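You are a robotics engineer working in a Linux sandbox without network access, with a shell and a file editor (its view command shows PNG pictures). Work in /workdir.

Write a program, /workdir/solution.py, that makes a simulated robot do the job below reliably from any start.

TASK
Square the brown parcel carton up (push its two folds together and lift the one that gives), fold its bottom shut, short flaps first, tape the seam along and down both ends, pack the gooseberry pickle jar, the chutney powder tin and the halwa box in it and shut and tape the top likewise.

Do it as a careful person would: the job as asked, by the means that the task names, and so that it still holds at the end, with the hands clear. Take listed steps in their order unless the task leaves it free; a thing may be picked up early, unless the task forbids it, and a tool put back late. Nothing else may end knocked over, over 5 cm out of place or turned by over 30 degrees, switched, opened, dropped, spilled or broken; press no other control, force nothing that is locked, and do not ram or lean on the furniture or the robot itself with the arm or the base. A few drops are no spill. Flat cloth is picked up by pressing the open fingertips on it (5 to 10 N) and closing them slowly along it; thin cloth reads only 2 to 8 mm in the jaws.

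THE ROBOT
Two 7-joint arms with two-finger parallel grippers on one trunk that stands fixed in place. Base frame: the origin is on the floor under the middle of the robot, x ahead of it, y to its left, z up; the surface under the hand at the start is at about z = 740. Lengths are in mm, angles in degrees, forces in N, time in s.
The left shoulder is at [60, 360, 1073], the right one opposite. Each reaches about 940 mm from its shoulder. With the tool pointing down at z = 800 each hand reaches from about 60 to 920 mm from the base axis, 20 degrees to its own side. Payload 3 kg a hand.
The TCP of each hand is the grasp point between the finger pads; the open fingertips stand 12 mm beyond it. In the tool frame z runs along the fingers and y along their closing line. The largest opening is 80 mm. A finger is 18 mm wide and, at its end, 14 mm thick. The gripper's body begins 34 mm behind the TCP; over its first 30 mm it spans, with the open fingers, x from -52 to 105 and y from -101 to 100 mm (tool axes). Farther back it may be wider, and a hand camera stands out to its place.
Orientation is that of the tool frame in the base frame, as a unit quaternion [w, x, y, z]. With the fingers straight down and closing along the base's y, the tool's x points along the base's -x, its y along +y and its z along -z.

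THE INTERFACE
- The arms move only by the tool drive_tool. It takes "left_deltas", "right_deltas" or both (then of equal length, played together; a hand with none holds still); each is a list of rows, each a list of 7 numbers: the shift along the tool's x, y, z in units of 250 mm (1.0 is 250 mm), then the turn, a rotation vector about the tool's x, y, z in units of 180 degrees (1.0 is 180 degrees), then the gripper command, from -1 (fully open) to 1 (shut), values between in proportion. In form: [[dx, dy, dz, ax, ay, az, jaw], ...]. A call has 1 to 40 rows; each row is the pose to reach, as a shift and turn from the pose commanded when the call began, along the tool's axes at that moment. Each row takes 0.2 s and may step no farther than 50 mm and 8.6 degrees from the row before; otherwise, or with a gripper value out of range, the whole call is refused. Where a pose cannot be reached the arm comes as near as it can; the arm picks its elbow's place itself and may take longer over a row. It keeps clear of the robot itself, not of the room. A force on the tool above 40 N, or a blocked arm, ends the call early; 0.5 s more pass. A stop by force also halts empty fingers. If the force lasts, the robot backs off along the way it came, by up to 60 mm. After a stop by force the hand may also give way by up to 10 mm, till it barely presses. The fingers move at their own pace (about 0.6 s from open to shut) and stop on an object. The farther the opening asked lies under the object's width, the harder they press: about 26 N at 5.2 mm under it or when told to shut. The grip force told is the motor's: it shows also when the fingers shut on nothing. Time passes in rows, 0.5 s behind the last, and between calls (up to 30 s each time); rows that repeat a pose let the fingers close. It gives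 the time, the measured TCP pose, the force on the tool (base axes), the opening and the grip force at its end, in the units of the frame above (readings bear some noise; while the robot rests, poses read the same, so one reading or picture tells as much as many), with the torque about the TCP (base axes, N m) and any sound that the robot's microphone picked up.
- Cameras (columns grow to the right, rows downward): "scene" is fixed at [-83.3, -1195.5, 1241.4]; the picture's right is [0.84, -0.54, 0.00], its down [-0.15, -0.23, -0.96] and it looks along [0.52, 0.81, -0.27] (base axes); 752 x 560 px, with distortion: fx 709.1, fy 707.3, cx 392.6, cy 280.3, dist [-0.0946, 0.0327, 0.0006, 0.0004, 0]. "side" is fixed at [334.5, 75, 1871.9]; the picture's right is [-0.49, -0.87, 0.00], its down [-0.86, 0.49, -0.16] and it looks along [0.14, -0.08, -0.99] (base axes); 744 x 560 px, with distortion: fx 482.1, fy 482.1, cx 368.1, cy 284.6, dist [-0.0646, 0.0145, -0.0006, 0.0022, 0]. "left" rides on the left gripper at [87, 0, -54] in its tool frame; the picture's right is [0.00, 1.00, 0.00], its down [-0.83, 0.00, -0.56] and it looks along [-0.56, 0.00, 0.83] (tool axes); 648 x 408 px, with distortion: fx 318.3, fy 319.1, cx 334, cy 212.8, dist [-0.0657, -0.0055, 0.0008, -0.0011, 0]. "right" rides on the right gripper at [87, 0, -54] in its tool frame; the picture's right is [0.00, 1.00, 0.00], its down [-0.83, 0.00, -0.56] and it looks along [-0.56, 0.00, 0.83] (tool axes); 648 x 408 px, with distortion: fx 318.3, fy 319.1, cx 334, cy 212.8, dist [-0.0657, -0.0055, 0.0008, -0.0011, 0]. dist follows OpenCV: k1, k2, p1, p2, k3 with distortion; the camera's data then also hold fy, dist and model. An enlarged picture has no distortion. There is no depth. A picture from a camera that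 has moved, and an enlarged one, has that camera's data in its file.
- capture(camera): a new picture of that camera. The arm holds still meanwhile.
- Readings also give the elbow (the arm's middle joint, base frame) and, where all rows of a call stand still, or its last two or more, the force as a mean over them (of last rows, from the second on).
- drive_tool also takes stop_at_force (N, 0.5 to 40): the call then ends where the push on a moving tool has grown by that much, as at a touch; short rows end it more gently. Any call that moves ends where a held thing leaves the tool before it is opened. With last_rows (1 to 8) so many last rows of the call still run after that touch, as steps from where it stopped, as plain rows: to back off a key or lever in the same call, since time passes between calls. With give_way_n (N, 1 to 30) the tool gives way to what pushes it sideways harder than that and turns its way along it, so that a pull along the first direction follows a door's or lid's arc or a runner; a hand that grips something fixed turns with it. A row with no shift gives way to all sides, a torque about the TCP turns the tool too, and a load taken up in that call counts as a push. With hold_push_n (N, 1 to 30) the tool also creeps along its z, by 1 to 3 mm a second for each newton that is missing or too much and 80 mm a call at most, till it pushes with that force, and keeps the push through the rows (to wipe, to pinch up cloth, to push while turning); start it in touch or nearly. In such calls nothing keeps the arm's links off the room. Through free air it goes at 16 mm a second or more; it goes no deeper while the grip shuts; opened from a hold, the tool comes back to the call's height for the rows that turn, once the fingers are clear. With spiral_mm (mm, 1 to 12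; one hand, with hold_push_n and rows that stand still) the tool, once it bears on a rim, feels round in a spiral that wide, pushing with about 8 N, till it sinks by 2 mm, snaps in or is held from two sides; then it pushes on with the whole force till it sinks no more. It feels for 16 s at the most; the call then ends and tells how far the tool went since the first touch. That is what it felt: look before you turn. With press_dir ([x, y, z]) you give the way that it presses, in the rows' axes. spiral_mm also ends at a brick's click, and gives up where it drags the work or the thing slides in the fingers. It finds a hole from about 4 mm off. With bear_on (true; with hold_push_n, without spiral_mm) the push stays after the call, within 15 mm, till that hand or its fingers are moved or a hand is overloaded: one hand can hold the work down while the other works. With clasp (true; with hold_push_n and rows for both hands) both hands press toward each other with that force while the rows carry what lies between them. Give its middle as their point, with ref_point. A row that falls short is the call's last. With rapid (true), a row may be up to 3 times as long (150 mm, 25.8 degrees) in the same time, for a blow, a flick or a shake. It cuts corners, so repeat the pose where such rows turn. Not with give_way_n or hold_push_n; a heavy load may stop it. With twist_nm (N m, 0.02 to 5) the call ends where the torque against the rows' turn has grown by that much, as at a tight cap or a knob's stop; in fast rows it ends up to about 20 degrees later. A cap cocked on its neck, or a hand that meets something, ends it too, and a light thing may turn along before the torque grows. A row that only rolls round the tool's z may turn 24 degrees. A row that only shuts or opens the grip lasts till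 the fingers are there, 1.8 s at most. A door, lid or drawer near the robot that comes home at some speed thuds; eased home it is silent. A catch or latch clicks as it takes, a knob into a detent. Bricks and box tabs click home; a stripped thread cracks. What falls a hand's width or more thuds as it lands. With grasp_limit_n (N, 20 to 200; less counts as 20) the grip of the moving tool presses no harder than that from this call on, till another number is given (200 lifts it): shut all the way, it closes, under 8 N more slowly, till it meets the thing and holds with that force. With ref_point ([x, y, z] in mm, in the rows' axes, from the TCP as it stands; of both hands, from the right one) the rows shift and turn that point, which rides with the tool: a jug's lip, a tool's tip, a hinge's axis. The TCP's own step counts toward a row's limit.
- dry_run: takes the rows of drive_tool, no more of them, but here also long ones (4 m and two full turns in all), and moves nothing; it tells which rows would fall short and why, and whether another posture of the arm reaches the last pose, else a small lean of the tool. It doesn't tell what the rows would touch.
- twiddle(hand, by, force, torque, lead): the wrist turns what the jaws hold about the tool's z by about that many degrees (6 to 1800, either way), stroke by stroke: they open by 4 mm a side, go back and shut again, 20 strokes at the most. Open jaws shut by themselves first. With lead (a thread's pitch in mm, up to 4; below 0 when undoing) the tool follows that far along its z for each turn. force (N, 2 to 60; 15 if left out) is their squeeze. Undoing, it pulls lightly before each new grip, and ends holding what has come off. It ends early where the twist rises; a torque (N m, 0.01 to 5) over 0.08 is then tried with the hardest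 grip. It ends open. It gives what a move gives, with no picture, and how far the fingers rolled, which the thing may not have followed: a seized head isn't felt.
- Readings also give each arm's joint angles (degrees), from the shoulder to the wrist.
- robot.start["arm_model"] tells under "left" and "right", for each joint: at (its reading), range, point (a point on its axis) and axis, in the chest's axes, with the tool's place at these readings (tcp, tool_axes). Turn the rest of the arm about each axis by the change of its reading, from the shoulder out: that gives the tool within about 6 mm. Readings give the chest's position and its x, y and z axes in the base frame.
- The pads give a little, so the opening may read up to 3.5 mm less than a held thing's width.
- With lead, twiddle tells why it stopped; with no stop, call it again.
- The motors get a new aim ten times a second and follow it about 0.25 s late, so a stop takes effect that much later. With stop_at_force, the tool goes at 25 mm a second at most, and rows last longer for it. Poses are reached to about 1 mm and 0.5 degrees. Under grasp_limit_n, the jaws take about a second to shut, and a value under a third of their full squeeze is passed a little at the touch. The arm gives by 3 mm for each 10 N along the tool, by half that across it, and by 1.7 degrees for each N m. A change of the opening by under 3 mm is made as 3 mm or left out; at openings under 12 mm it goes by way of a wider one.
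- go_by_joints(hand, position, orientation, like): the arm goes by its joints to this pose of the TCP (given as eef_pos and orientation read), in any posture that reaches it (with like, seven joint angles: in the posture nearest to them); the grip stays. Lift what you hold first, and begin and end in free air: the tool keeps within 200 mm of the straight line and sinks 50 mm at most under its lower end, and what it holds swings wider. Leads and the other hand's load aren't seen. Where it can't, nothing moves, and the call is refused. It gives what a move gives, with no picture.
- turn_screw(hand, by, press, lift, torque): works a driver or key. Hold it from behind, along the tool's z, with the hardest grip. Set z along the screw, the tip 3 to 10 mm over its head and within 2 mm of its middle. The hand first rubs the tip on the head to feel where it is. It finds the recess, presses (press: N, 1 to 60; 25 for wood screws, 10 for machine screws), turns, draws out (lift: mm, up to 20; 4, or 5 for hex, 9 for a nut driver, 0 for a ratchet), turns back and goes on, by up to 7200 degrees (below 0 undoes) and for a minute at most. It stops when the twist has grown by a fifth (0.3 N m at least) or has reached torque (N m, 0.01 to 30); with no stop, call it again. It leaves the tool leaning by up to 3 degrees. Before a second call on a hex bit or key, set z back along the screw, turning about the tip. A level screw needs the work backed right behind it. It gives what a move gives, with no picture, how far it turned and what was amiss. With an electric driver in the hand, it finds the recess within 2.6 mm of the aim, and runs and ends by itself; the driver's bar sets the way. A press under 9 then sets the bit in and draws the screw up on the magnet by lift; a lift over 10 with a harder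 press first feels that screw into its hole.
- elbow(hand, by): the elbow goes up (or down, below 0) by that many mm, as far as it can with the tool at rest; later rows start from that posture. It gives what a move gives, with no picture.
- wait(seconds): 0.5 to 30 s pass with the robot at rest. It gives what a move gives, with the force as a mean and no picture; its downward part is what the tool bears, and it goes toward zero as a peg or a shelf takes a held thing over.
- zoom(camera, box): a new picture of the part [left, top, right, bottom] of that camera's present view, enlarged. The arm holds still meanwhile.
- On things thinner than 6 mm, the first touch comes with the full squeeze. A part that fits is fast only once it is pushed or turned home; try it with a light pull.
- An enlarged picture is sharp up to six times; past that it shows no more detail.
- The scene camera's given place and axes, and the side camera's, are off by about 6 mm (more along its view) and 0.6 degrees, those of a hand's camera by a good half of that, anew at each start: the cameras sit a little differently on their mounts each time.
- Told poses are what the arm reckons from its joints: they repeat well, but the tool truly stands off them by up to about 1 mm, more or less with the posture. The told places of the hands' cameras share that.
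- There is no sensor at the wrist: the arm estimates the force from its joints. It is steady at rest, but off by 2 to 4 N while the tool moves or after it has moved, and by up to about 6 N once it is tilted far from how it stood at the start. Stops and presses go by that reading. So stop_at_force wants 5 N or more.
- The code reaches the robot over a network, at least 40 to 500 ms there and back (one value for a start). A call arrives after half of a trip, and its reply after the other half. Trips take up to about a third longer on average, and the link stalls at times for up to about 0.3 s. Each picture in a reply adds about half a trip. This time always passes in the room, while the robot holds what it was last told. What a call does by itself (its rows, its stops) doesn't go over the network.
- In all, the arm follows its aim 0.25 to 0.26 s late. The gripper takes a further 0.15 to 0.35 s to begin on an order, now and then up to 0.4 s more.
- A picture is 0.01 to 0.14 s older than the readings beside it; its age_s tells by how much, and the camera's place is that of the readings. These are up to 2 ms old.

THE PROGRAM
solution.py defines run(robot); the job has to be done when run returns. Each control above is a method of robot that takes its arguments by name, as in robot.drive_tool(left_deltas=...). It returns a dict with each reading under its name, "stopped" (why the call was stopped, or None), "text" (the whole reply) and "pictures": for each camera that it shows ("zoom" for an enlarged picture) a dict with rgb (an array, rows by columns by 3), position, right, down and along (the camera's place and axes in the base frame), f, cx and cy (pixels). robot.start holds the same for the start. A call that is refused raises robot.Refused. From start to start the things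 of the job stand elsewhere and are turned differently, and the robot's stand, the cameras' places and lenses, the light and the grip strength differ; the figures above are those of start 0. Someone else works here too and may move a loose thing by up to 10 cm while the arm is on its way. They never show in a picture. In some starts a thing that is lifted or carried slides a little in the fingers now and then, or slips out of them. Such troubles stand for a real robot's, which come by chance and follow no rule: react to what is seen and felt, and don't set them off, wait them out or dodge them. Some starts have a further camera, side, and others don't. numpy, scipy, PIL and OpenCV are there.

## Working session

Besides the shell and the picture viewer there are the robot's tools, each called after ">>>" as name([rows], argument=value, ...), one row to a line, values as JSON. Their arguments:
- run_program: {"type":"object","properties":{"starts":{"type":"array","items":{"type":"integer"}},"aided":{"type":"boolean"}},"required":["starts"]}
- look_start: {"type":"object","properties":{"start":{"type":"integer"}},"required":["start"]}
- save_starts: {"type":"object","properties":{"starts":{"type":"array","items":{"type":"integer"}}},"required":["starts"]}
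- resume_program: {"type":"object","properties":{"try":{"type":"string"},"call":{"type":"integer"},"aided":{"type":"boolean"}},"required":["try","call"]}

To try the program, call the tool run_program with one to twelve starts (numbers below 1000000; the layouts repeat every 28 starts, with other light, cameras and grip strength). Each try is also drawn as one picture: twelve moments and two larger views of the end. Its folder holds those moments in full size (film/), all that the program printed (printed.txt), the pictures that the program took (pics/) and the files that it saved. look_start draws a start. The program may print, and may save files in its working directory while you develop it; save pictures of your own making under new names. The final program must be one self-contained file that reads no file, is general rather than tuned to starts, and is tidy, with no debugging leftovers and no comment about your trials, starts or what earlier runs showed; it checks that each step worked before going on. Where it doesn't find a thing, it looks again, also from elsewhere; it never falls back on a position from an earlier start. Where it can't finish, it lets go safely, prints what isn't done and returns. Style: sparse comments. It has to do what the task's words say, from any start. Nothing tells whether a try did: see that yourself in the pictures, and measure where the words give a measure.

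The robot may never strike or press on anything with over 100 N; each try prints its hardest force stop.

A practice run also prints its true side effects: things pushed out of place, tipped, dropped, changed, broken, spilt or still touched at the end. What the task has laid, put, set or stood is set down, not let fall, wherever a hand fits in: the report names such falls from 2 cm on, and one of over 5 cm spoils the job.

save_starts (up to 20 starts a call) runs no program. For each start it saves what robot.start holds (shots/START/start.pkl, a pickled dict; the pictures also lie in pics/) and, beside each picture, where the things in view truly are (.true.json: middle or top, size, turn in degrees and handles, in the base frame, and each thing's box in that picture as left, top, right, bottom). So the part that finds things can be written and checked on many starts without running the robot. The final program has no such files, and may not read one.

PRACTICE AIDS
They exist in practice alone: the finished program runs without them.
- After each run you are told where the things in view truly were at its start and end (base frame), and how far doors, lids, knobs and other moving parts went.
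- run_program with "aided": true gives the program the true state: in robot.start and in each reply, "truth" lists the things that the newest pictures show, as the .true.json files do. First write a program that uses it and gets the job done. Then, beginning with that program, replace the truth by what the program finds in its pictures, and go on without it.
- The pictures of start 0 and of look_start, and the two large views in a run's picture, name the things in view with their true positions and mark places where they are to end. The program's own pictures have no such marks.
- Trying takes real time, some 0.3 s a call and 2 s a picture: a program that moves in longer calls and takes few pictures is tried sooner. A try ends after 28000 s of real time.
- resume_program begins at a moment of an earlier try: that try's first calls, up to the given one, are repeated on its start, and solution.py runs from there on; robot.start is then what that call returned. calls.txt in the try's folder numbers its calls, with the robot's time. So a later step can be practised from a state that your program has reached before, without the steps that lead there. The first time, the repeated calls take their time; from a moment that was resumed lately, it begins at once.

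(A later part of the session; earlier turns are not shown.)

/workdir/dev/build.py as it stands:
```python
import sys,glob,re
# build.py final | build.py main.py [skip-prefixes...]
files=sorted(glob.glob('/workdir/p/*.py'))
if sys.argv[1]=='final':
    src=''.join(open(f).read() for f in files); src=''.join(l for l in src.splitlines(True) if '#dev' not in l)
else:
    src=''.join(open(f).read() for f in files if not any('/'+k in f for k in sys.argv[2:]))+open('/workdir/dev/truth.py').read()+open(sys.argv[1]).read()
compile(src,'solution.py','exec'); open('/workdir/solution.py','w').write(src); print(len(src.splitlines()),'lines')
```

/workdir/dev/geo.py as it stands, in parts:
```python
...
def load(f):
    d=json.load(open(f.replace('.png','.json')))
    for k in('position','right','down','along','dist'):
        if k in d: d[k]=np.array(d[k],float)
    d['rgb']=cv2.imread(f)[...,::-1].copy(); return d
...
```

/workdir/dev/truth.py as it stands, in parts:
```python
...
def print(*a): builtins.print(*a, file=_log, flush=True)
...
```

```bash
cd /workdir && cat p/30_poses.py p/35_ways.py
```

```text
# ---------------------------------------------------------------- hand poses

def heel_pose(tube, s, z, lean):
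    """Left fingertips against the left fold of the lying carton."""
    R = frame(tube.e * sind(lean) - UP * cosd(lean), tube.e)
    return tip_at(tube.at(s, 0, z + 18 * sind(lean)), R, 9)


def fold_pose(tube, s, z):
    """Right fingertips against the right fold of the lying carton."""
    return tip_at(tube.at(s, 0, z), frame(-UP, -tube.e), 9)


def straddle_pose(tube, angle, dz, lean, ds=0.0):
    """Right hand with one finger on the lying carton's upper wall and one beside its corner."""
    R = frame(-tube.e * sind(lean) - UP * cosd(lean), -tube.n)
    return tip_at(tube.at(50 + 140 * cosd(angle) + ds, 0, 7 + 140 * sind(angle) + dz), R, 0, 28)


def crease_pose(box, side, hinge, inset, dz, slope, aside):
    """Fingertips on a short flap, inset from its hinge."""
    R = frame(-side * box.e * cosd(slope) - UP * sind(slope), UP)
    return tip_at(box.at(side * (101.7 - inset), side * aside, hinge + dz), R, -9)


def keeper_pose(box, z, n=-28.0, lean=0.0):
    """Left hand with one finger on each short flap."""
    return tip_at(box.at(0, n, z), frame(box.n * sind(lean) - UP * cosd(lean), -box.n))


def flap_pose(box, side, hinge, angle, reach, lean, x, back=0.0):
    """The fingers touch a long flap that is folded in by angle, reach from its hinge, at x and back from their ends."""
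    R = frame(-side * box.n * sind(lean) - UP * cosd(lean), side * box.n)
    inset, z = reach * sind(angle) - 1.8 * cosd(angle), reach * cosd(angle) + 1.8 * sind(angle)
    return tip_at(box.at(0, side * (71.7 - inset), hinge + z) + R[:, 2] * back, R, x)


def spread_pose(box, side, angle, out=0.0, dz=0.0):
    """Fingertips on the inner face of a long top flap that is folded out by angle."""
    lean = np.interp(angle, [10, 65], [24, 6])
    R = frame(-side * box.n * sind(lean) - UP * cosd(lean), side * box.n)
    edge, back = (9, 14) if angle < 90 + lean else (-9, 30)
    slope = max(lean, angle)
    n = 71.7 + 70 * sind(angle) - back * sind(slope) - 1.8 * cosd(angle) + out
    z = 103 + 70 * cosd(angle) - back * cosd(slope) + 1.8 * sind(angle) + dz
    return tip_at(box.at(0, side * n, z), R, edge)


def seam_pose(box, s, z, lean=0.0, n=0.0):
    """Left hand with one finger on each long flap."""
    return tip_at(box.at(s, n, z), frame(box.e * sind(lean) - UP * cosd(lean), box.e))


def clasp_pose(box, side, tilt, lift=0.0, squeeze=0.0):
    """Fingertips on an end wall of the upturned carton, which has rolled away by tilt."""
    roll, up = rot(box.e, -tilt), rot(box.e, 50) @ UP
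    R = frame(-side * box.e * cosd(12) - up * sind(12), up)
    middle = box.at(0, 0, 87 * cosd(tilt) + 73.3 * sind(tilt) + lift)
    return middle + roll @ (side * box.e * (103.5 - squeeze) - box.n * 38 + UP * 58 - R @ V(9, 0, 12)), roll @ R


def nudge_pose(box, side, squeeze, z, slope):
    """Open fingertips against an end wall."""
    return tip_at(box.at(side * (103.5 - squeeze), 0, z), frame(-side * box.e * cosd(slope) - UP * sind(slope), UP), 9)


@dataclasses.dataclass
class Hold:
    """How the gun sits in the hand: the fingers' tilt against the roll's axis, and the roller's place along and above them."""
    tilt: float = 18.4
    along: float = 173.0
    above: float = 0.0

    @property
    def tool(self):
        return frame(V(sind(self.tilt), 0, -cosd(self.tilt)), -X)

    @property
    def roller(self):
        return V(self.along, -33, self.above)

    def place(self, pose):
        """The roller's middle and the gun's axes with the hand at this pose."""
        axes = pose[1] @ self.tool.T
        return pose[0] + axes @ self.roller, axes


def roller_pose(box, hold, s, z, pitch, n=0.0):
    """Right hand holding the gun with its roller across the seam; pitch 0 has the handle above the roller."""
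    x = -UP * cosd(pitch) - box.e * sind(pitch)
    gun = np.column_stack([x, np.cross(box.n, x), box.n])
    return box.at(s, n, z) - gun @ hold.roller, gun @ hold.tool




# ---------------------------------------------------------------- ways

def dragging_way(route):
    """The right fingertips press on the flat carton and slide it along the route: (approach, slide, retreat)."""
    def on(spot, z, step=45, turn=8):
        return key(right=jaws(tip_at(spot.at(70, 0, z), frame(-UP, -spot.n)), 80), step=step, turn=turn)

    return ([on(route[0], 120), on(route[0], 26), on(route[0], 14, 4)],
            [on(spot, 14, 14, 3) for spot in route[:1] * 8 + route], [on(route[-1], 120)])


def opening_way(tube):
    """Both hands push the folds together and the right one lifts its fold."""
    def lifted(angle, shift):
        squeeze, lean = np.interp(angle, [8, 20], [6, 4]), np.clip(angle - 30, 8, 50)
        level = angle - math.degrees(18 * (sind(lean) - sind(8)) / 200)
        return key(heel_pose(tube, shift + squeeze - 100, np.interp(angle, [12, 26, 38], [0, 1.5, 4]), lean),
                   fold_pose(tube, shift - squeeze + 100 + 140 * cosd(level), 140 * sind(level) + np.interp(level, [2, 30, 90], [3, 4.5, 3])))

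    def beside(out, left, right, step):
        return key(jaws(heel_pose(tube, -100 - out, left, 8), 50), jaws(fold_pose(tube, 240 + out, right), 50), step)

    way = [beside(12, 120, 120, 45), beside(12, 18, 18, 45), beside(12, 4, 8, 7), beside(12, 0, 6.5, 1.5), beside(1, 0, 6.5, 6), beside(-6, 0, 8, 2.5)]
    way += [lifted(a, np.interp(a, [30, 70], [0, 60])) for a in np.linspace(4, 88, 35)]
    way += [lifted(a, 60) for a in np.linspace(85, 42, 13)]
    left, right = shifted(way[-1]['left'], -20 * tube.e), shifted(way[-1]['right'], 25 * tube.e)
    return way + [key(left, right, 9), key(shifted(left, UP * 250), shifted(right, UP * 170))]


def bending_way(tube, angle):
    """The right hand takes the raised corner on past square, so that the folds lose their set."""
    def behind(spot, a, out=0.0, z=3.5):
        return jaws(heel_pose(spot, min(-87, 13 * cosd(a) / sind(a) - 102) - out, z, 50), 50)

    way = [key(behind(tube, angle, 14, 140), jaws(straddle_pose(tube, angle, 80, 20, 12), 56)),
           key(behind(tube, angle, 14, 8), straddle_pose(tube, angle, 15, 20, 12)),
           key(behind(tube, angle, 3), straddle_pose(tube, angle, 4, 20, 12), 7)]
    for a in np.linspace(angle, 84, 20):
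        moved = tube.moved(np.interp(a, [angle + 8, 84], [0, 75]))
        way.append(key(behind(moved, a), straddle_pose(moved, a, np.interp(a, [angle, 78, 84], [4, 3, 2]), 20, np.interp(a, [50, 70], [-3, 0]))))
    heel = way[-1]['left']
    way += [key(right=straddle_pose(moved, a, dz, 20), step=1.3) for a, dz in ((86, -1), *[(88, -6.5)] * 8)]
    way += [key(shifted(heel, tube.e * s + UP * z)) for s, z in ((-30, 10), (-60, 220), (-260, 260))]
    way += [key(right=straddle_pose(moved, a, np.interp(a, [90, 120], [-6.5, -2.5]), np.interp(a, [90, 110], [20, 0])))
            for a in np.linspace(91, 131, 15)]
    way += [key(right=straddle_pose(moved, a, np.interp(a, [60, 105, 120], [3, -3, -2]), 0)) for a in np.linspace(128, 60, 21)]
    return way + [key(right=straddle_pose(moved, 60, 150, 0))]


def sliding_way(tube, angle, by):
    """The right fingers push the lying carton to the left by its upper corner, which yields at first."""
    def at(s, dz, step):
        return key(right=jaws(fold_pose(tube, 102 + 140 * cosd(angle) + s, 140 * sind(angle) + dz), 80), step=step)

    return [at(25, 120, 45), at(25, -15, 30), at(-by - 45, -15, 12), at(20 - by, 0, 12), at(20 - by, 120, 45)]


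def standing_way(tube, angle, goal, foot):
    """The left hand takes the lying carton by its upper near flap and stands it at goal."""
    height, start = 140 * sind(angle) + 7, tube.at(70 * cosd(angle))

    def grip(tilt, bend, t, lift, slide):
        turn = rot(UP, t * wrap(goal.yaw - tube.yaw)) @ rot(-tube.e, tilt)
        middle = start + (goal.c - start) * t + tube.n * slide + UP * (foot * sind(tilt) + height / 2 * cosd(tilt) + lift)
        along = rot(-tube.e, bend) @ tube.n
        return middle + turn @ (UP * (height / 2 - 1.7) - tube.n * 51 - along * 48), turn @ frame(along, -tube.e)

    carry = [grip(8 + 82 * t, 27 * (1 - t), t, np.interp(t, [0, .3, 1], [0, 12, 15]), 9 * (1 - t)) for t in np.linspace(0, 1, 19)]
    around = grip(0, 0, 0, 0, 0)[0], carry[0][1]
    before, down = shifted(around, UP * 5 - tube.n * 55), shifted(carry[-1], -15 * UP)
    way = [key(jaws(shifted(before, UP * 130), 80)), key(before), key(around, step=20), key(jaws(around, 40)),
           key(jaws(carry[0], 30), step=8), key(jaws(carry[0], 0))]
    way += [key(pose, step=25) for pose in carry[1:]] + [key(down, step=4), key(jaws(down, 40))]
    return way + [key(shifted(down, UP * z - goal.e * s), step=30) for s, z in ((15, 30), (70, 90))]


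def creasing_way(box, shut, angles=(0, 0)):
    """Both hands fold the short flaps in: (approach, press, retreat).

    Until its bottom is shut the carton is skewed, and a finger of each hand stands beside a long flap to keep it from spinning.
    """
    hinge, reach, low, aside, opening = (99, 22, 30, 0, 0) if shut else (168, 28, 18, 44, 64)

    def at(inset, dz, slope, step=45, aslant=0):
        return pair(lambda side: jaws(crease_pose(box, side, hinge, inset + aslant * sind(min(0, angles[side > 0])), dz, slope, aside), opening), step)

    return ([at(-32, 120, 55, 45, 70), at(-32, 35, 37, 45, 70), at(-12, 35, 30, 10), at(0, 35, low + 4, 6), at(12, 32, low + 2, 6), at(reach - 4, 26, low, 6)],
            [at(reach, 16, low, 5), at(reach, -8, low, 5)],
            [at(reach - 4, 30, low, 12), at(-5, 45, 30, 15), at(-32, 120, 55)])


def folding_way(box, hinge, angles):
    """The left hand keeps the short flaps down while the right folds the far flap, then folds the near one."""
    def push(side, lean):
        def at(angle, reach, lean, x, back=0, out=0, dz=0):
            return jaws(shifted(flap_pose(box, side, hinge + 4, angle, reach, lean, x, back), side * box.n * out + UP * dz), 30)

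        if angles[side > 0] < -12:
            before = [at(-75, 70, 15, -9, 14, 14, 130), at(-75, 70, 15, -9, 14, 14), at(-50, 70, 15, -9, 14), at(-25, 70, 15, -9, 14),
                      at(-8, 70, 25, -9, 2), at(10, 70, lean, -3)]
        else:
            before = [at(0, 70, lean, 3, 0, 30, 70), at(0, 70, lean, 3, 0, 22), at(0, 70, lean, 3), at(15, 70, lean, 0)]
        stroke = [at(30, 70, lean, -2), at(45, 70, lean, -3), at(60, 46, lean, 9), at(75, 35, lean, 9), at(90, 28, lean, 9, dz=-4)]
        return before[:2], before[2:] + stroke, [at(60, 35, lean, 9), at(40, 45, lean, -9, 0, 20, 90)]

    def keeper(z, n=-28):
        return jaws(keeper_pose(box, hinge + z, n, 6), 80)

    far, near = push(1, 40), push(-1, 38)
    way = [key(keeper(110), far[0][0]), key(keeper(48)), key(keeper(-8), step=12), key(right=far[0][1])]
    way += [key(right=pose, step=9, turn=4) for pose in far[1]]
    way += [key(keeper(40), step=20), key(keeper(95, -45))] + [key(pose) for pose in near[0]]
    way += [key(pose, step=9, turn=4) for pose in near[1] + near[1][-1:] * 15]
    return way + [key(near[2][0], far[2][0], 12), key(near[2][1], far[2][1], 30)]


def gun_pose(gun, lift=0.0, hold=Hold()):
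    """Right hand holding the gun where it lies on its side."""
    return gun.at(144 - hold.along, -17.5, 29 - hold.above + lift), rot(UP, gun.yaw) @ hold.tool


def over_gun(gun):
    return key(right=jaws(gun_pose(gun.moved(-60), 220, Hold(0)), 60))


def gripping_way(gun):
    """The fingers slide along the handle up to the roll, which then keeps the gun from swivelling: (grip, lift)."""
    def at(s, lift, opening, step=45):
        return key(right=jaws(gun_pose(gun.moved(s), lift), opening), step=step)

    return ([at(-16, 55, 60), at(-16, 0, 60, 12), *[at(-16, 0, 30)] * 4, at(4, 0, 30, 4), at(4, 0, 0)],
            [at(4, 30, 0, 8), at(0, 330, 0, 25)])


WALL_DEPTHS = (10, 26, 42)  # where the tape is pressed onto an end wall, below the edge


def taping_way(box, top, hold):
    """The left hand holds the flaps while the gun goes up one end, along the seam and down the other, in stages."""
    def roller(s, z, pitch, step=45, turn=8, n=0):
        return key(right=roller_pose(box, hold, s, top + z, pitch, n), step=step, turn=turn)

    def holder(s, z, n=0, step=45, opening=54):
        return key(jaws(seam_pose(box, s, top + z, 12 * (s < 0), n), opening), step=step)

    passing, facing = np.interp(box.c[0], [450, 590], [-70, -170]), heading(box.yaw + 15)
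    showing = roller(130, 90, 30, n=passing)['right']
    watching = showing[0] - facing * 200 + UP * 110, frame(facing * sind(35) - UP * cosd(35), -facing), 76
    return {
        'show': [key(watching, showing)],
        'hold': [holder(-400, 300 - top, -200), roller(-150, 90, 20, n=passing), roller(-150, -43, 20, 30), holder(-200, 180, -260),
                 holder(20, 100, -180, 45, 76), holder(40, 58, -90, 45, 76),
                 holder(40, 52, 0, 25, 76), holder(70, 34, 0, 10, 76)],
        # The fingers close as they descend, so that they keep their places on the turning flaps.
        'land': [holder(70, 44 * cosd(a) - 1, 0, 3, 144 - 88 * sind(a)) for a in range(50, 91, 8)] + [holder(70, -5, 0, 2)],
        **{('near', z): [roller(-150, -z, 20, 15), roller(-101, -z, 4, turn=17), roller(-101, -z, 4), roller(-125, -z, 12)]
           for z in WALL_DEPTHS[::-1]},
        'over': [roller(-120, 18, 14, 12), roller(-96, 18, 10, 12), roller(-96, 12, 10, 6)],
        'begin': [roller(-96, 10, 10), roller(-93, 10, 10, 1), roller(-70, 10, 8, 5)],
        'let go': [holder(70, 20, 0, 12), holder(70, 28, -110, 30), holder(-20, 50, -205)],
        'along': [roller(20, 10, 12, 5), roller(96, 10, 18, 5)],
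        'round': [roller(104, 16, 25, 6), roller(120, 12, 50, 20), roller(122, -9, 82, 20), holder(-70, 25, -130), holder(-70, 15, 0, 30)],
        'land again': [holder(-70, -5, 0, 2.5)],
        'close in': [roller(116, -9, 82, 6)],
        **{('far', z): [roller(114, -z, 82, 4)] * 3 for z in WALL_DEPTHS},
        'cut': [roller(128, -43, 80, 8), roller(165, -40, 40, 12), roller(250, -35, 15, 12)],
        'clear': [holder(-70, 40, 0, 20), key(holder(-70, 200, -120)['left'], roller(250, 210 - top, 15)['right'])],
    }


def nudging_way(box, goal, z, slope, squeeze):
    """Both hands slide the standing carton to goal by its end walls."""
    def at(spot, squeeze, z, step):
        return pair(lambda side: jaws(nudge_pose(spot, side, squeeze, z, slope), 70), step, 3)

    return ([at(box, -35, z + 120, 45), at(box, -20, z, 45)] + [at(spot, squeeze, z, 9) for spot in route_between(box, goal)]
            + [at(goal, -15, z, 9), at(goal, -35, z + 120, 30)])


def turning_way(box, goal):
    """Both hands turn the upturned carton to goal, clasp its ends and roll it onto its far side."""
    def clasp(tilt, lift, squeeze, step=8):
        return pair(lambda side: jaws(clasp_pose(goal, side, tilt, lift, squeeze), 26), step, 5 if step < 20 else 8)

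    way = nudging_way(box, goal, 150, 66, 0)[:-1]
    way += [clasp(0, 0, -20, 45), clasp(0, 0, -3), clasp(0, 0, 4, 3)] + [clasp(tilt, 12, 4) for tilt in np.linspace(0, 90, 13)]
    return way + [clasp(90, 0, 4, 5), clasp(90, 0, -25, 15), clasp(90, 200, -50, 45)]


def spreading_way(box):
    """Both hands bend the long top flaps outwards, out of the way of the packing."""
    def at(angle, out=0, dz=0, step=9):
        return pair(lambda side: jaws(spread_pose(box, side, angle, out, dz), 50), step)

    return ([at(0, 30, 90, 45), at(0, -18, 35, 45), at(0, -18, 15, 15), at(0, -8, 0, 15)]
            + [at(a) for a in (*range(0, 120, 10), 118, 100, 80, 60, 45)] + [at(45, 0, 130, 45)])


def item_pose(spot, z, lean):
    """Left hand over an item, its camera towards spot.e and leaning that way; at full stretch it also leans back."""
    away = spot.c - V(60, 360, TABLE)
    back = np.interp(np.linalg.norm(away) - 4 * lean, [770, 850], [0, 20])
    return spot.at(0, 0, z), rot(np.cross(away, UP), back) @ frame(-UP * cosd(lean) - spot.e * sind(lean), spot.e)


def packing_way(spot, top, width, goal, lean):
    """The left hand takes an item by its top and brings it into the carton: (take, carry, set down)."""
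    def at(place, z, step=45, turn=8):
        return key(item_pose(place, z, lean), step=step, turn=turn)

    z, release = (top - 3, 83) if lean else (top - 5, 67)
    return ([key(jaws(item_pose(spot, z + 170, lean), width + 20)), at(spot, z + 30), at(spot, z, 10), key(jaws(item_pose(spot, z, lean), 0))],
            [at(spot, z + 20, 10), at(spot, 265, 30), at(goal, 265, 35, 6), at(goal, release + 75, 25)], [at(goal, release)])


def survey_key(x):
    """Both cameras look over the table."""
    return pair(lambda side: (V(x, -100 - side * 310, TABLE + 420), DOWN))


def near_key(spot):
    """Both cameras look at the spot slantwise."""
    return pair(lambda side: (spot.c + V(-150, -side * 150, 330), frame(-UP, heading(180 + side * 45))))


def ends_key(spot):
    """Each camera looks at an end wall of the standing carton."""
    return pair(lambda side: (spot.at(side * 215, 0, 300), frame(-UP * cosd(10) - side * spot.e * sind(10), side * spot.e)))


def perch_key(spot):
    """Both cameras look down at the spot, each from its own side."""
    return pair(lambda side: (spot.c + V(-83, -side * 190, 476), frame(-UP, -side * Y)))
```

```bash
cd /workdir && ls runs/103_start80 runs/103_start80/film | head -40; ls runs/103_start80/pics | sed -n '50,80p' | tr '\n' ' '; sed -n '45,60p' runs/103_start80/log.txt | cut -c1-250; grep -n "^17[0-3] \|^ *17[0-3]" runs/103_start80/calls.txt | cut -c1-400; cat dev/m_full.py; cat dev/mk.sh
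```

```text
runs/103_start80:
calls.txt
film
film.png
log.txt
pics
printed.txt
qlog.pkl
shots2.pkl
solution.py
state0.pkl
state1.pkl
state10.pkl
state11.pkl
state12.pkl
state13.pkl
state14.pkl
state15.pkl
state2.pkl
state3.pkl
state4.pkl
state5.pkl
state6.pkl
state7.pkl
state8.pkl
state9.pkl

runs/103_start80/film:
00_0s.png
01_23s.png
02_52s.png
03_90s.png
04_129s.png
05_177s.png
06_232s.png
07_295s.png
08_381s.png
09_502s.png
10_633s.png
11_780s.png
106_left.png 107_right.json 107_right.png 111_right.json 111_right.png 121_left.json 121_left.png 156_left.json 156_left.png 157_right.json 157_right.png 161_left.json 161_left.png 162_right.json 162_right.png 171_left.json 171_left.png 172_right.json 172_right.png 181_left.json 181_left.png 182_right.json 182_right.png 191_left.json 191_left.png 192_right.json 192_right.png 196_left.json 196_left.png 200_left.json 200_left.png == 8 stand the carton on its bottom #141 t355 real427
  #150 fit (568.6,-128.9,227.4) th92 up s1/1 l1/0 q1.00 from(-0.2,1.8,-0.4) err(0.7,-1.7,0.2) true th87 up bt=1 ft=0 lt=0 rt=0
== 9 spread the top flaps #150 t376 real449
  #159 fit (566.9,-127.4,227.7) th92 up s1/1 l-57/-55 q0.99 from(-0.0,2.2,-0.3) err(1.4,-1.8,0.4) true th87 up bt=-55 ft=-54 lt=0 rt=0
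== 10 pack the halwa box #159 t394 real469
item halwa 0.9 1.0 0.0
  #166 halwa ('(563.0,94.1,158.4)', np.int64(68)) ('(3.2,0.1,0.4)', 68.0)
   #172 t416 drive  15 L[0.6 0.1 2.1] 39 R[0.3 0.  0.8] 50  stopped in row 5 (left hand): the force on the tool changed by as much as was asked; the c
   #177 MOVED halwa box by[  -9. -221.   -2.] to[ 557. -128.  776.] [744.0, 808.0]
  #178 fit (560.2,-152.1,219.2) th92 up s2/1 l-57/-55 q1.00 from(-20.8,-14.8,8.5) err(1.1,-1.7,0.1) true th87 up bt=-55 ft=-53 lt=1 rt=0
inside halwa 0.8271022439002991
== 11 pack the gooseberry pickle jar #178 t422 real503
   #185 MOVED halwa box by[17. 10.  0.] to[ 574. -118.  776.] [744.0, 808.0]
  #186 fit (579.7,-141.8,224.2) th92 up s2/1 l-57/-54 q0.98 from(-1.3,-15.2,2.8) err(0.9,-1.6,-0.0) true th87 up bt=-55 ft=-53 lt=1 rt=0
item goose 0.95 0.73 0.0
  #193 goose ('(627.5,261.1,0.1)', np.int64(76)) ('(4.6,0.7,-157.9)', 76.0)
170:170 413.4 s drive_tool
171:171 414.2 s drive_tool
172:172 415.7 s drive_tool
173:173 418.5 s drive_tool

def freeze(o):
    if isinstance(o,dict): return {k:freeze(v) for k,v in o.items() if k!='pictures'}
    if isinstance(o,(list,tuple)): return type(o)(freeze(v) for v in o)
    if type(o).__name__ in ('Spot','Carton','Item','Arm','Ground','Hold'): return {'__c':type(o).__name__,'d':freeze(o.__dict__)}
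    return o
def thaw(o):
    if isinstance(o,dict) and '__c' in o: x=object.__new__(globals()[o['__c']]); x.__dict__.update(thaw(o['d'])); return dataclasses.replace(x,short=(x.short,)*2,long=(x.long,)*2) if o['__c']=='Carton' and not isinstance(x.short,tuple) else x
    if isinstance(o,dict): return {k:thaw(v) for k,v in o.items()}
    if isinstance(o,(list,tuple)): return type(o)(thaw(v) for v in o)
    return o
QLOG=[]
class Proxy:
    def __init__(s,robot,n): s.r,s.n,s.start,s.Refused,s.T,s.t,s.shots=robot,n,robot.start,robot.Refused,{},0,[]; s.fresh={}
    def __getattr__(s,name):
        def f(**k):
            s.n+=1
            try: r=getattr(s.r,name)(**k)
            except s.Refused as e: print(f'   #{s.n} REFUSED {name}: {e}',k.get('hand',''),V(*k.get('like',[])).round(),V(*k.get('position',[])).round()); raise
            s.t=r.get('t',s.t)
            if name in('drive_tool','go_by_joints'): QLOG.append((name,k,{a:b for a,b in r.items() if 'joint a' in a or 'eef' in a or 'orient' in a or a=='stopped'}))
            if name=='dry_run':
                if 'short' in r['text']: print(f'   #{s.n} dry',r['text'][:330].replace('\n',' '))
                return r
            if name=='capture':
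                t=tdict(r.get('truth') or [])
                for nm,x in t.items():
                    if nm in s.T and 'centre' in x and not nm.startswith('carton ') and nm!='carton':
                        d=V(*x['centre'])-V(*s.T[nm]['centre'])
                        if np.linalg.norm(d)>8: print(f"   #{s.n} MOVED {nm[:10]} by{d} to{V(*x['centre'])} {x.get('foot_top_z')}")
                s.T.update(t); s.fresh.update(t)
                s.shots.append(dict(n=s.n,hand=k['camera'],pic=r['pictures'][k['camera']],truth=t))
            elif name!='wait':
                s.fresh={}
                heard=' '.join(l for l in r['text'].split('\n') if l.startswith('heard'))
                if r['stopped'] or heard and VERBOSE is not None or VERBOSE or name=='go_by_joints':
                    rows=len(k.get('left_deltas') or k.get('right_deltas') or [])
                    print(f"   #{s.n} t{s.t:.0f} {name[:5]} {k.get('hand','')} {rows} L{V(*r['left_ft_force'])} {r['left_grip_width']:.0f} R{V(*r['right_ft_force'])} {r['right_grip_width']:.0f} {heard} {(r['stopped'] or '')[:90]}"+(f" q{V(*r[k['hand']+'_joint angles']).round()}" if 'hand' in k else ''))
            return r
        return f
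def derr(a,b): d=a.c-b.c; return f'({d@b.e:.1f},{d@b.n:.1f},{wrap(a.yaw-b.yaw):.1f})'
def spy(job,px):
    eyes=job.eyes; fit,gun,item=eyes.fit_carton,eyes.gun,eyes.item
    def fit2(views,guess,*a,**k):
        c,q=fit(views,guess,*a,**k); o=f'  #{px.n} fit {cs(c)} q{q:.2f} from{derr(guess.spot,c.spot)}'
        try: t=true_carton(px.fresh,guess); o+=f' err{derr(c.spot,t.spot)} true th{t.angle:.0f} {"up" if t.standing else "ly"} {flaps(px.fresh)}'
        except Exception as e: pass
        px.shots[-1].setdefault('fits',[]).append(freeze((guess,c,q,len(views),dict(eyes.mounts)))); print(o); return c,q
    def gun2(*a,**k):
        g=gun(*a,**k); x=px.fresh.get('blue tape gun')
        print(f'  #{px.n} gun',g and sp(g),x and g and derr(g,Spot(*x['centre'][:2],x['yaw']))); return g
    def item2(views,name,*a,**k):
        i=item(views,name,*a,**k); x=px.fresh.get(name)
        print(f'  #{px.n} {name[:5]}',i and (sp(i.spot),i.top),x and i and (derr(i.spot,Spot(*x['centre'][:2],x['yaw'])),x['foot_top_z'][1]-740)); return i
    eyes.fit_carton,eyes.gun,eyes.item=fit2,gun2,item2
def run(robot):
    first=0; px=Proxy(robot,0); t0=time.time()
    if RESUME:
        st=pickle.load(open(RESUME,'rb')); first=st['step']; px.n=st['n']; px.start=dict(st['start'],**{k:v for k,v in robot.start.items() if k not in('arm_model',)})
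    job=Job(px)
    if RESUME:
        d=thaw(st['job']); job.ground.__dict__.update(d.pop('ground').__dict__); job.__dict__.update(d); job.rig.__dict__.update(thaw(st['rig'])); job.eyes.mounts=st['mounts']
    spy(job,px)
    try:
        for i,(name,step,test) in enumerate(job.steps()):
            if i<first: continue
            pickle.dump(dict(step=i,n=px.n,start=freeze(px.start),mounts=job.eyes.mounts,job=freeze({k:v for k,v in job.__dict__.items() if k not in('rig','eyes','views')}),
                             rig=freeze({k:getattr(job.rig,k) for k in('aim','load')})),open(f'state{i}.pkl','wb'))
            if i>LAST: break
            print(f'== {i} {name} #{px.n} t{px.t:.0f} real{time.time()-t0:.0f}'); job.perform(step,test)
            if i==0: print('  work',sp(job.work))
    except Exception as e: print(traceback.format_exc()[-700:])
    print(f'== end #{px.n} t{px.t:.0f} real{time.time()-t0:.0f}')
    pickle.dump(px.shots,open('shots2.pkl','wb')); pickle.dump(QLOG,open('qlog.pkl','wb'))
def peek(job,tag='',cams=('side',)):
    px=job.rig.robot; px.fresh={}
    for c in cams: px.capture(camera=c)
    try: t=true_carton(px.fresh,job.carton); o=f'{derr(t.spot,job.carton.spot)} th{t.angle:.0f} {flaps(px.fresh)}'
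    except Exception: o='?'
    print(f'  #{px.n} {tag} {o} L{job.rig.force("left")} {job.rig.opening("left"):.0f} R{job.rig.force("right")} {job.rig.opening("right"):.0f}')

def true_hold(job):
    x=job.rig.robot.fresh.get('blue tape gun')
    if not x or not x.get('handles'): return None
    p,R=job.rig.pose('right'); c,h=R.T@(V(*x['centre'])-p),R.T@(V(*x['handles'][0])-p)
    d=c-h; tilt=math.degrees(math.atan2(d[2],-d[0])); H=Hold(tilt); g=H.tool@c
    H.along,H.above=g[0]+143.5,g[2]; H.y=(g[1],(H.tool@h)[1]); return H
def hs(H): return H and f'hold({H.tilt:.1f},{H.along:.1f},{H.above:.1f})'+(f' y{V(*H.y)}' if hasattr(H,'y') else '')
def loc(job,H):
    p,R=job.rig.pose('right'); b=job.carton.spot; d=p+R@H.tool.T@H.roller-b.c; return f'({d@b.e:.0f},{d@b.n:.0f},{d[2]-job.carton.hinge-6:.0f})'
def st(job,tag,cams=('right',)):
    b=job.carton.spot; rig=job.rig; px=rig.robot; T=V(*rig.reply['right_torque'])@b.n; w=rig.opening('right'); F={h:V(rig.force(h)@b.e,rig.force(h)@b.n,rig.force(h)[2]) for h in HANDS}; px.fresh={}
    for c in cams: px.capture(camera=c)
    try: t=true_carton(px.fresh,job.carton); o=f'{derr(t.spot,b)} {flaps({k:v for k,v in px.fresh.items() if ("back " in k or "front " in k) and ("top" in k)==job.carton.shut})}'
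    except Exception: o=''
    H=true_hold(job); px.shots[-1]['hold']=freeze(H)
    print(f"  #{px.n} {tag} R{loc(job,H or Hold())} FR{F['right']} FL{F['left']} T{T:.2f} w{w:.1f} {hs(H)} {o} {rig.heard.replace('heard: ','')}"); rig.heard=''
    return H
def keep(job,name,step):
    rig=job.rig
    pickle.dump(dict(step=step,n=rig.robot.n,start=freeze(rig.robot.start),mounts=job.eyes.mounts,job=freeze({k:v for k,v in job.__dict__.items() if k not in('rig','eyes','views')}),rig=freeze({k:getattr(rig,k) for k in('aim','load')})),open(f'state{name}.pkl','wb'))

def note(self,tag):
    if NOTES: h=self.rig.heard; st(self,f'{tag} {hs(self.hold)[4:]}'); self.rig.heard=h
NOTES=1
Job.note=note
#!/bin/bash
# mk.sh last [verbose] [run-folder step] [experiment]
cd /workdir; python3 dev/build.py dev/m_full.py
R=None; [ -n "$3" ] && R="'/workdir/runs/$3/state$4.pkl'" && python3 -c "import pickle;print('call',pickle.load(open($R,'rb'))['n'])"
echo "LAST,VERBOSE,RESUME=$1,${2:-0},$R" >> solution.py
[ -n "$5" ] && cat $5 >> solution.py; python3 -c "compile(open('solution.py').read(),'s','exec')"
```

```bash
cd /workdir && cat p/10_arm.py p/15_ground.py p/45_layout.py
```

```text
# ---------------------------------------------------------------- arms

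STRETCHED = 27.0  # elbow angle of the longest reach
LINKS = 21  # spheres around an arm's links

# Solids are modelled as rows of spheres (x, y, z, radius).
HAND = np.array([(0, y, z, 9) for y in (-32, 0, 32) for z in (3, -12, -27)]
                + [(0, y, z, 22) for y in np.linspace(-80, 80, 7) for z in (-55, -80)]
                + [(-36, 0, -66, 19), (89, 0, -69, 21), (62, 0, -82, 10), (45, 0, -95, 10)]
                + [(0, 0, z, 46) for z in (-125, -160, -210, -245)], float)
GUN = np.array([(-68, 28, 22, 55), (-118, -8, 38, 30), (-164, -33, 53, 20), (72, 0, -24, 16), (105, 0, -34, 16)], float)
ITEM = np.array([(0, 0, 35, 36)], float)


def placed(solid, pose):
    return np.column_stack([solid[:, :3] @ pose[1].T + pose[0], solid[:, 3]])


def gap(a, b):
    return float((np.linalg.norm(a[:, None, :3] - b[None, :, :3], axis=2) - a[:, None, 3] - b[None, :, 3]).min())


class Arm:
    """Kinematics of one arm, used to choose postures."""

    def __init__(self, start, hand):
        model, chest = start['arm_model'][hand], np.array(start['chest axes'], float).T
        origin = np.array(start['chest position'], float)
        self.side, self.zero = SIDE[hand], np.array(model['at'], float)
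        self.low, self.high = np.array(model['range'], float).T
        self.low[3] = max(self.low[3], STRETCHED)
        self.points = np.array(model['point'], float) @ chest.T + origin
        self.axes = np.array([unit(chest @ a) for a in np.array(model['axis'], float)])
        self.tcp = chest @ np.array(model['tcp'], float) + origin
        self.tool = Rotation.from_matrix(chest @ np.array(model['tool_axes'], float).T).as_matrix()
        self.skew = np.array([np.cross(np.eye(3), a) for a in self.axes])

    def forward(self, q):
        a = np.radians(q - self.zero)[:, None, None]
        turns = np.eye(3) + np.sin(a) * self.skew + (1 - np.cos(a)) * (self.skew @ self.skew)
        R, t, points, axes = np.eye(3), np.zeros(3), np.empty((7, 3)), np.empty((7, 3))
        for i in range(7):
            points[i], axes[i] = R @ self.points[i] + t, R @ self.axes[i]
            R = R @ turns[i]
            t = points[i] - R @ self.points[i]
        return R @ self.tcp + t, R @ self.tool, points, axes

    def solve(self, q, pose, relax=2, steps=20):
        """Joint angles near q for the pose, and their distance from the limits (below 0: not reached)."""
        for i in range(relax + steps):
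            p, R, points, axes = self.forward(q)
            miss = np.r_[(pose[0] - p) / 300, cv2.Rodrigues(pose[1] @ R.T)[0][:, 0]]
            if i >= relax and np.linalg.norm(miss) < 2e-3:
                return q, float(np.minimum(q - self.low, self.high - q).min())
            J = np.vstack([np.cross(axes, p - points).T / 300, axes.T])
            inverse = J.T @ np.linalg.inv(J @ J.T + 1e-4 * np.eye(6))
            move = inverse @ miss
            if i < relax:
                inward = -0.06 * ((2 * q - self.low - self.high) / (self.high - self.low)) ** 5
                move += inward - inverse @ (J @ inward)
            move *= min(1.0, 0.35 / max(1e-9, abs(move).max()))
            q = np.clip(q + np.degrees(move), self.low, self.high)
        return q, -100 * float(np.linalg.norm(miss))

    def follow(self, q, way):
        """Postures along the way, and the smallest margin met."""
        q, worst = self.solve(np.array(q, float), way[0], steps=60)
        postures = [q]
        for a, b in zip(way, way[1:]):
            for pose in between(a, b, row_count(a, b, 70, 20)):
                q, margin = self.solve(q, pose)
                worst = min(worst, margin)
            postures.append(q)
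        return postures, worst

    def keeps_close(self, q, route):
        """Whether a straight move of the joints to the route's end stays near the route, and the tool near a straight line."""
        line = np.linspace(q, route[-1], len(route) + 1)
        path, wanted = (np.array([self.forward(q)[0] for q in qs]) for qs in (line, route))
        chord = np.linspace(path[0], path[-1], 20)
        return (np.linalg.norm(path[1:] - wanted, axis=1).max() < 50 and path[:, 2].min() > chord[:, 2].min() - 30
                and np.linalg.norm(path[:, None] - chord, axis=2).min(1).max() < 150)

    def body(self, q):
        """Spheres around the links and, after these, around the hand."""
        p, R, points, axes = self.forward(q)
        shoulder, elbow, wrist = points[0], points[3], points[4]
        upper, fore, across = unit(points[2] - shoulder), axes[4] * np.sign(axes[4] @ (wrist - elbow)), axes[5] * self.side
        links = ([(*(shoulder - UP * k), 65) for k in (0, 100, 200)] + [(*(shoulder + axes[1] * k), 58) for k in (-75, 75)]
                 + [(*(shoulder + upper * k), 58) for k in (110, 170, 230)] + [(*(elbow + axes[3] * k), 55) for k in (-58, 0, 58)]
                 + [(*(wrist - fore * k + across * out), r) for k, out, r in (
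                     (320, 0, 54), (265, 0, 54), (220, 0, 54), (180, 50, 42), (140, 80, 28), (100, 88, 28), (55, 95, 28),
                     (0, 30, 50), (0, 82, 50), (0, -5, 45))])
        return np.vstack([links, placed(HAND, (p, R))])


# ---------------------------------------------------------------- table map

def rectangle(spot, s, n):
    return np.array([spot.at(a, b) for a, b in ((s[0], n[0]), (s[1], n[0]), (s[1], n[1]), (s[0], n[1]))])


def circle(middle, radius):
    return np.array([middle + radius * heading(a) for a in range(0, 360, 15)])


def dotted(outline, z=0.0):
    """Points along a closed outline, as spheres without a radius."""
    points = np.vstack([np.linspace(a, b, 2 + int(np.linalg.norm(b - a) / 20)) for a, b in zip(outline, np.roll(outline, 1, 0))])
    return np.column_stack([points + UP * z, np.zeros(len(points))])


def gun_outlines(spot):
    head = np.vstack([circle(spot.at(36.5, 11), 53), circle(spot.at(141, -50), 13), spot.at(-21, -30), spot.at(150, -10)])
    return [cv2.convexHull(head[:, :2].astype(np.float32))[:, 0], rectangle(spot, (-153, -21), (-30, -5))]


class Ground:
    """Map of the table top and of what stands on it."""
    CELL, CORNER, SHAPE = 4.0, V(100, -900), (260, 400)

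    def __init__(self):
        self.things, self.table = {}, None

    def points(self):
        cells = np.stack(np.indices(self.SHAPE), -1)
        return np.dstack([self.CORNER + cells * self.CELL, np.full(self.SHAPE, TABLE)])

    def look_up(self, field, points):
        cells = np.clip(np.rint((points[:, :2] - self.CORNER) / self.CELL).astype(int), 0, np.array(self.SHAPE) - 1)
        return field[cells[:, 0], cells[:, 1]]

    def fill(self, outlines):
        mask = np.zeros(self.SHAPE, np.uint8)
        for outline in outlines:
            cells = (outline[:, :2] - self.CORNER) / self.CELL
            cv2.fillPoly(mask, [np.rint(cells[:, ::-1] * 16).astype(np.int32)], 1, shift=4)
        return mask > 0

    def distance(self, mask):
        """Distance of each cell from the masked area, negative within it."""
        outside, inside = (cv2.distanceTransform(m.astype(np.uint8), cv2.DIST_L2, 5) for m in (~mask, mask))
        return np.minimum(outside - inside, 500) * self.CELL

    def mark(self, name, top, outlines):
        self.things[name] = top, self.distance(self.fill(outlines))

    def clearance(self, solid, ignore=()):
        least = 1000.0
        for name, (top, field) in self.things.items():
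            if name not in ignore:
                aside, above = self.look_up(field, solid), solid[:, 2] - TABLE - top
                apart = np.where((aside > 0) & (above > 0), np.hypot(aside, above), np.maximum(aside, above))
                least = min(least, float((apart - solid[:, 3]).min()))
        return least

    def support(self, points):
        """How far the points lie within the table's edges."""
        return float(-self.look_up(self.table, points).max())


# ---------------------------------------------------------------- choice of places

ORIGIN = Spot(0, 0, 0)
RIGHT_SHOULDER = np.array([(60, -360, 1073, 125), (60, -360, 973, 65), (60, -360, 873, 65)], float)


def swept(way, gun=False):
    """Spheres around the hands at all waypoints."""
    solids = {'left': HAND, 'right': np.vstack([HAND, GUN]) if gun else HAND}
    return np.vstack([placed(solids[h], k[h]) for k in way for h in HANDS if k[h]])


def moved_to(solid, spot):
    return placed(solid, (spot.c - TABLE * UP, rot(UP, spot.yaw)))


def short_of(value, wanted):
    return max(0.0, wanted - value) ** 2 / wanted


def wrist_room(tube, angle):
    """How far the left wrist stays from the right shoulder as it reaches for the lying carton."""
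    return gap(swept(standing_way(tube, angle, tube, 121)[:2]), RIGHT_SHOULDER)


def choose_work(ground):
    """Where the standing carton is folded, taped and packed."""
    foot = dotted(rectangle(ORIGIN, (-104, 104), (-74, 74)))
    skewed = dotted(np.array([ORIGIN.at(s * 102 + n * 26, n * 68) for s, n in ((-1, -1), (1, -1), (1, 1), (-1, 1))]))
    column = np.vstack([foot, skewed]) - V(0, 0, 100, 0)
    early = np.vstack([swept(spreading_way(ORIGIN)), swept(turning_way(ORIGIN, Spot(40, 0, 32))),
                       swept(sum(taping_way(ORIGIN, 174, Hold()).values(), []), gun=True)])
    late = np.vstack([swept(sum(creasing_way(ORIGIN, True), [])), swept(folding_way(ORIGIN, 99, (-58, -58))),
                      swept(sum(taping_way(ORIGIN, 106, Hold()).values(), []), gun=True)])

    def cost(spot, aside):
        x, y = spot.c[:2]
        room = min(ground.clearance(moved_to(early, spot), ['gun']), ground.clearance(moved_to(late, spot), ['gun', *ITEMS]))
        awkward = (0.06 * abs(x - 515) + 0.15 * max(0, -130 - y) + 0.2 * max(0, 335 - x - y)
                   + np.interp(x, [540, 590], [1, 5]) * (0.04 * abs(y - np.interp(x, [550, 590], [-70, -112])) + 0.4 * abs(aside)))
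        return (short_of(room, 25) + 2 * short_of(ground.clearance(moved_to(column, spot)), 15)
                + 0.3 * short_of(ground.support(moved_to(foot, spot)), 15) + awkward)

    # The farther off the carton stands, the more it has to be turned for the right hand to reach behind it.
    places = [(Spot(x, y, np.interp(x, [460, 500, 550, 590], [238, 232, 228, 226]) + aside), aside)
              for x in range(460, 591, 10) for y in range(-170, -39, 10) for aside in (-4, 0, 4)
              if (aside == 0 or 485 < x < 565) and math.hypot(x, y - 400) < 793]
    return min(places, key=lambda place: cost(*place))[0]


def choose_squaring(ground, flat, work):
    """The route along which the flat carton is slid to where there is room to square it and stand it up."""
    outline = dotted(rectangle(ORIGIN, (-102, 242), (-121, 121)), 3)
    base = dotted(rectangle(ORIGIN, (-100, 240), (-51, 51)))
    hands = swept(opening_way(ORIGIN) + bending_way(ORIGIN.moved(60), 40))
    lying = dotted(rectangle(ORIGIN, (-100, 130), (-121, 121)), 3)
    at_present = min(ground.clearance(moved_to(outline, flat)), 12)

    def at_rest(spot):
        x, y = spot.c[:2]
        carried = min(ground.clearance(moved_to(lying, s)) for s in [spot.moved(135)] + route_between(spot.moved(60), work, count=3)[:2])
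        shift = np.linalg.norm(spot.c - flat.c) + 2 * abs(wrap(spot.yaw - flat.yaw))
        awkward = (max(0, 470 - x) + max(0, x - 620) + max(0, y - 10) + max(0, np.interp(x, [500, 600], [-170, -110]) - y)
                   + 3 * max(0, abs(wrap(spot.yaw - 266)) - 5))
        return (short_of(min(ground.clearance(moved_to(hands, spot)), carried), 25) + 0.25 * awkward
                + 3 * short_of(ground.support(moved_to(base, spot)), 12) + 0.02 * shift + 3 * (shift > 0))

    def on_the_way(route):
        return 3 * max(0, at_present - min(ground.clearance(moved_to(outline, s)) for s in route))

    spots = [flat] + [Spot(x, y, yaw) for x in range(440, 681, 15) for y in range(-200, 41, 10) for yaw in (256, 262, 270, 276)]
    rated = sorted(((at_rest(spot), spot) for spot in spots), key=lambda r: r[0])[:150]
    routes = [(cost, route_between(flat, spot, lag, 13)) for cost, spot in rated for lag in (1, 2.5, 0.4)]
    return min(routes, key=lambda r: r[0] + on_the_way(r[1]))[1]


def choose_slide(ground, tube, angle):
    """How far the lying carton is slid to the left before the left hand takes it."""
    def wanted(by):
        outline = dotted(rectangle(tube.moved(-by), (-110, 130), (-121, 121)), 3)
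        return wrist_room(tube.moved(-by), angle) < 35 and ground.clearance(outline) > 15

    return next((by for by in range(0, 300, 10) if not wanted(by)), 300)


def choose_turning(ground, work):
    """Where the carton is turned over. Near the robot, the right wrist has to be turned away from its shoulder."""
    def cost(spot):
        awkward = 0.2 * abs(spot.yaw - 263) + 1.2 * max(0, 264 + (460 - spot.c[0]) / 4 - spot.yaw)
        return (short_of(ground.clearance(swept(turning_way(work, spot)), ['gun']), 25) + short_of(wrist_room(spot.moved(0, 35), 90), 50)
                + 0.04 * np.linalg.norm(spot.c - work.c) + awkward)

    return min((Spot(*work.at(s, n)[:2], yaw) for s in range(-40, 81, 15) for n in (-20, 0, 20) for yaw in (257, 263, 269)), key=cost)


def choose_parking(ground, home, busy):
    """A place for the gun, as near its own as can be, that is clear of the solid busy."""
    def cost(spot):
        trial = Ground()
        trial.mark('gun', 58, gun_outlines(spot))
        outline = dotted(rectangle(spot, (-100, 154), (-63, 63)))
        return (short_of(trial.clearance(busy), 25) + 3 * short_of(min(ground.support(outline), ground.clearance(outline, ['gun'])), 15)
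                + 0.03 * np.linalg.norm(spot.c - home.c))

    return min((Spot(*home.c[:2] + V(dx, dy), home.yaw) for dx in range(-60, 61, 30) for dy in range(0, -241, -20)), key=cost)
```

```bash
cd /workdir && ls runs/103_start80/pics | tr '\n' ' ' | sed 's/[0-9a-z_]*\.json //g'; python3 - <<'E'
import pickle,numpy as np,cv2
sh=pickle.load(open('runs/103_start80/shots2.pkl','rb'))
ims=[]
for s in sh:
    if s['n'] in (158,159,177,178):
        ims.append(cv2.cvtColor(np.asarray(s['pic']['rgb']),cv2.COLOR_RGB2BGR)); print(s['n'],s['hand'])
cv2.imwrite('view/a.png',np.vstack([np.hstack(ims[:2]),np.hstack(ims[2:])]))
E
grep -h "drive  15 L\|drive  1[0-9] L.*force on the tool changed" runs/103_*/log.txt | cut -c1-140 | head -40
```

```text
000_left.png 000_right.png 000_scene.png 000_side.png 003_left.png 004_right.png 008_left.png 009_right.png 013_left.png 014_right.png 019_left.png 020_right.png 032_left.png 033_right.png 046_left.png 047_right.png 060_left.png 061_right.png 070_left.png 071_right.png 080_left.png 081_right.png 095_left.png 096_right.png 106_left.png 107_right.png 111_right.png 121_left.png 156_left.png 157_right.png 161_left.png 162_right.png 171_left.png 172_right.png 181_left.png 182_right.png 191_left.png 192_right.png 196_left.png 200_left.png 211_left.png 212_right.png 220_left.png 221_right.png 226_left.png 229_left.png 241_left.png 242_right.png 246_left.png 249_left.png 261_left.png 262_right.png 276_left.png 277_right.png 287_left.png 288_right.png 292_right.png 308_left.png 324_left.png 325_right.png 330_left.png 331_right.png 335_right.png 343_left.png 375_left.png 376_right.png 380_left.png 381_right.png 158 left
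159 right
177 left
178 right
   #122 t306 drive  15 L[-2.9 -1.3 16.7] 53 R[-1.9 -0.1 -2.8] 22 heard: snap 
   #287 t684 drive  15 L[-4.8  1.2 16.5] 53 R[-1.9  1.7 -4. ] 22 heard: snap 
   #116 t302 drive  15 L[ 1.   3.1 12.5] 53 R[ 2.8  1.8 -2.4] 22 heard: snap 
   #128 t348 drive  15 L[-2.6  0.1 14.5] 53 R[-1.3 -0.8 -3.4] 22 heard: snap 
   #307 t771 drive  15 L[-5.2  2.6 15.8] 53 R[-0.2 -0.6 -4.7] 22 heard: snap 
   #311 t722 drive  15 L[-0.5  3.7 14.5] 56 R[ 2.8  1.8 -4.4] 22 heard: snap 
   #98 t257 drive  15 L[-1.4 -1.  14.4] 53 R[-0.8 -1.2 -4.6] 22 heard: snap 
   #249 t621 drive  15 L[-3.4  1.6 13.9] 53 R[-0.1  0.4 -5.5] 22 heard: snap 
   #116 t293 drive  15 L[ 0.2  2.5 12.5] 53 R[-0.1  2.1 -4.2] 22 heard: snap 
   #172 t416 drive  15 L[0.6 0.1 2.1] 39 R[0.3 0.  0.8] 50  stopped in row 5 (left hand): the force on the tool changed by as much as was as
   #320 t753 drive  15 L[ 0.4  3.1 12. ] 53 R[-0.9  0.9 -2.8] 22 heard: snap 
```

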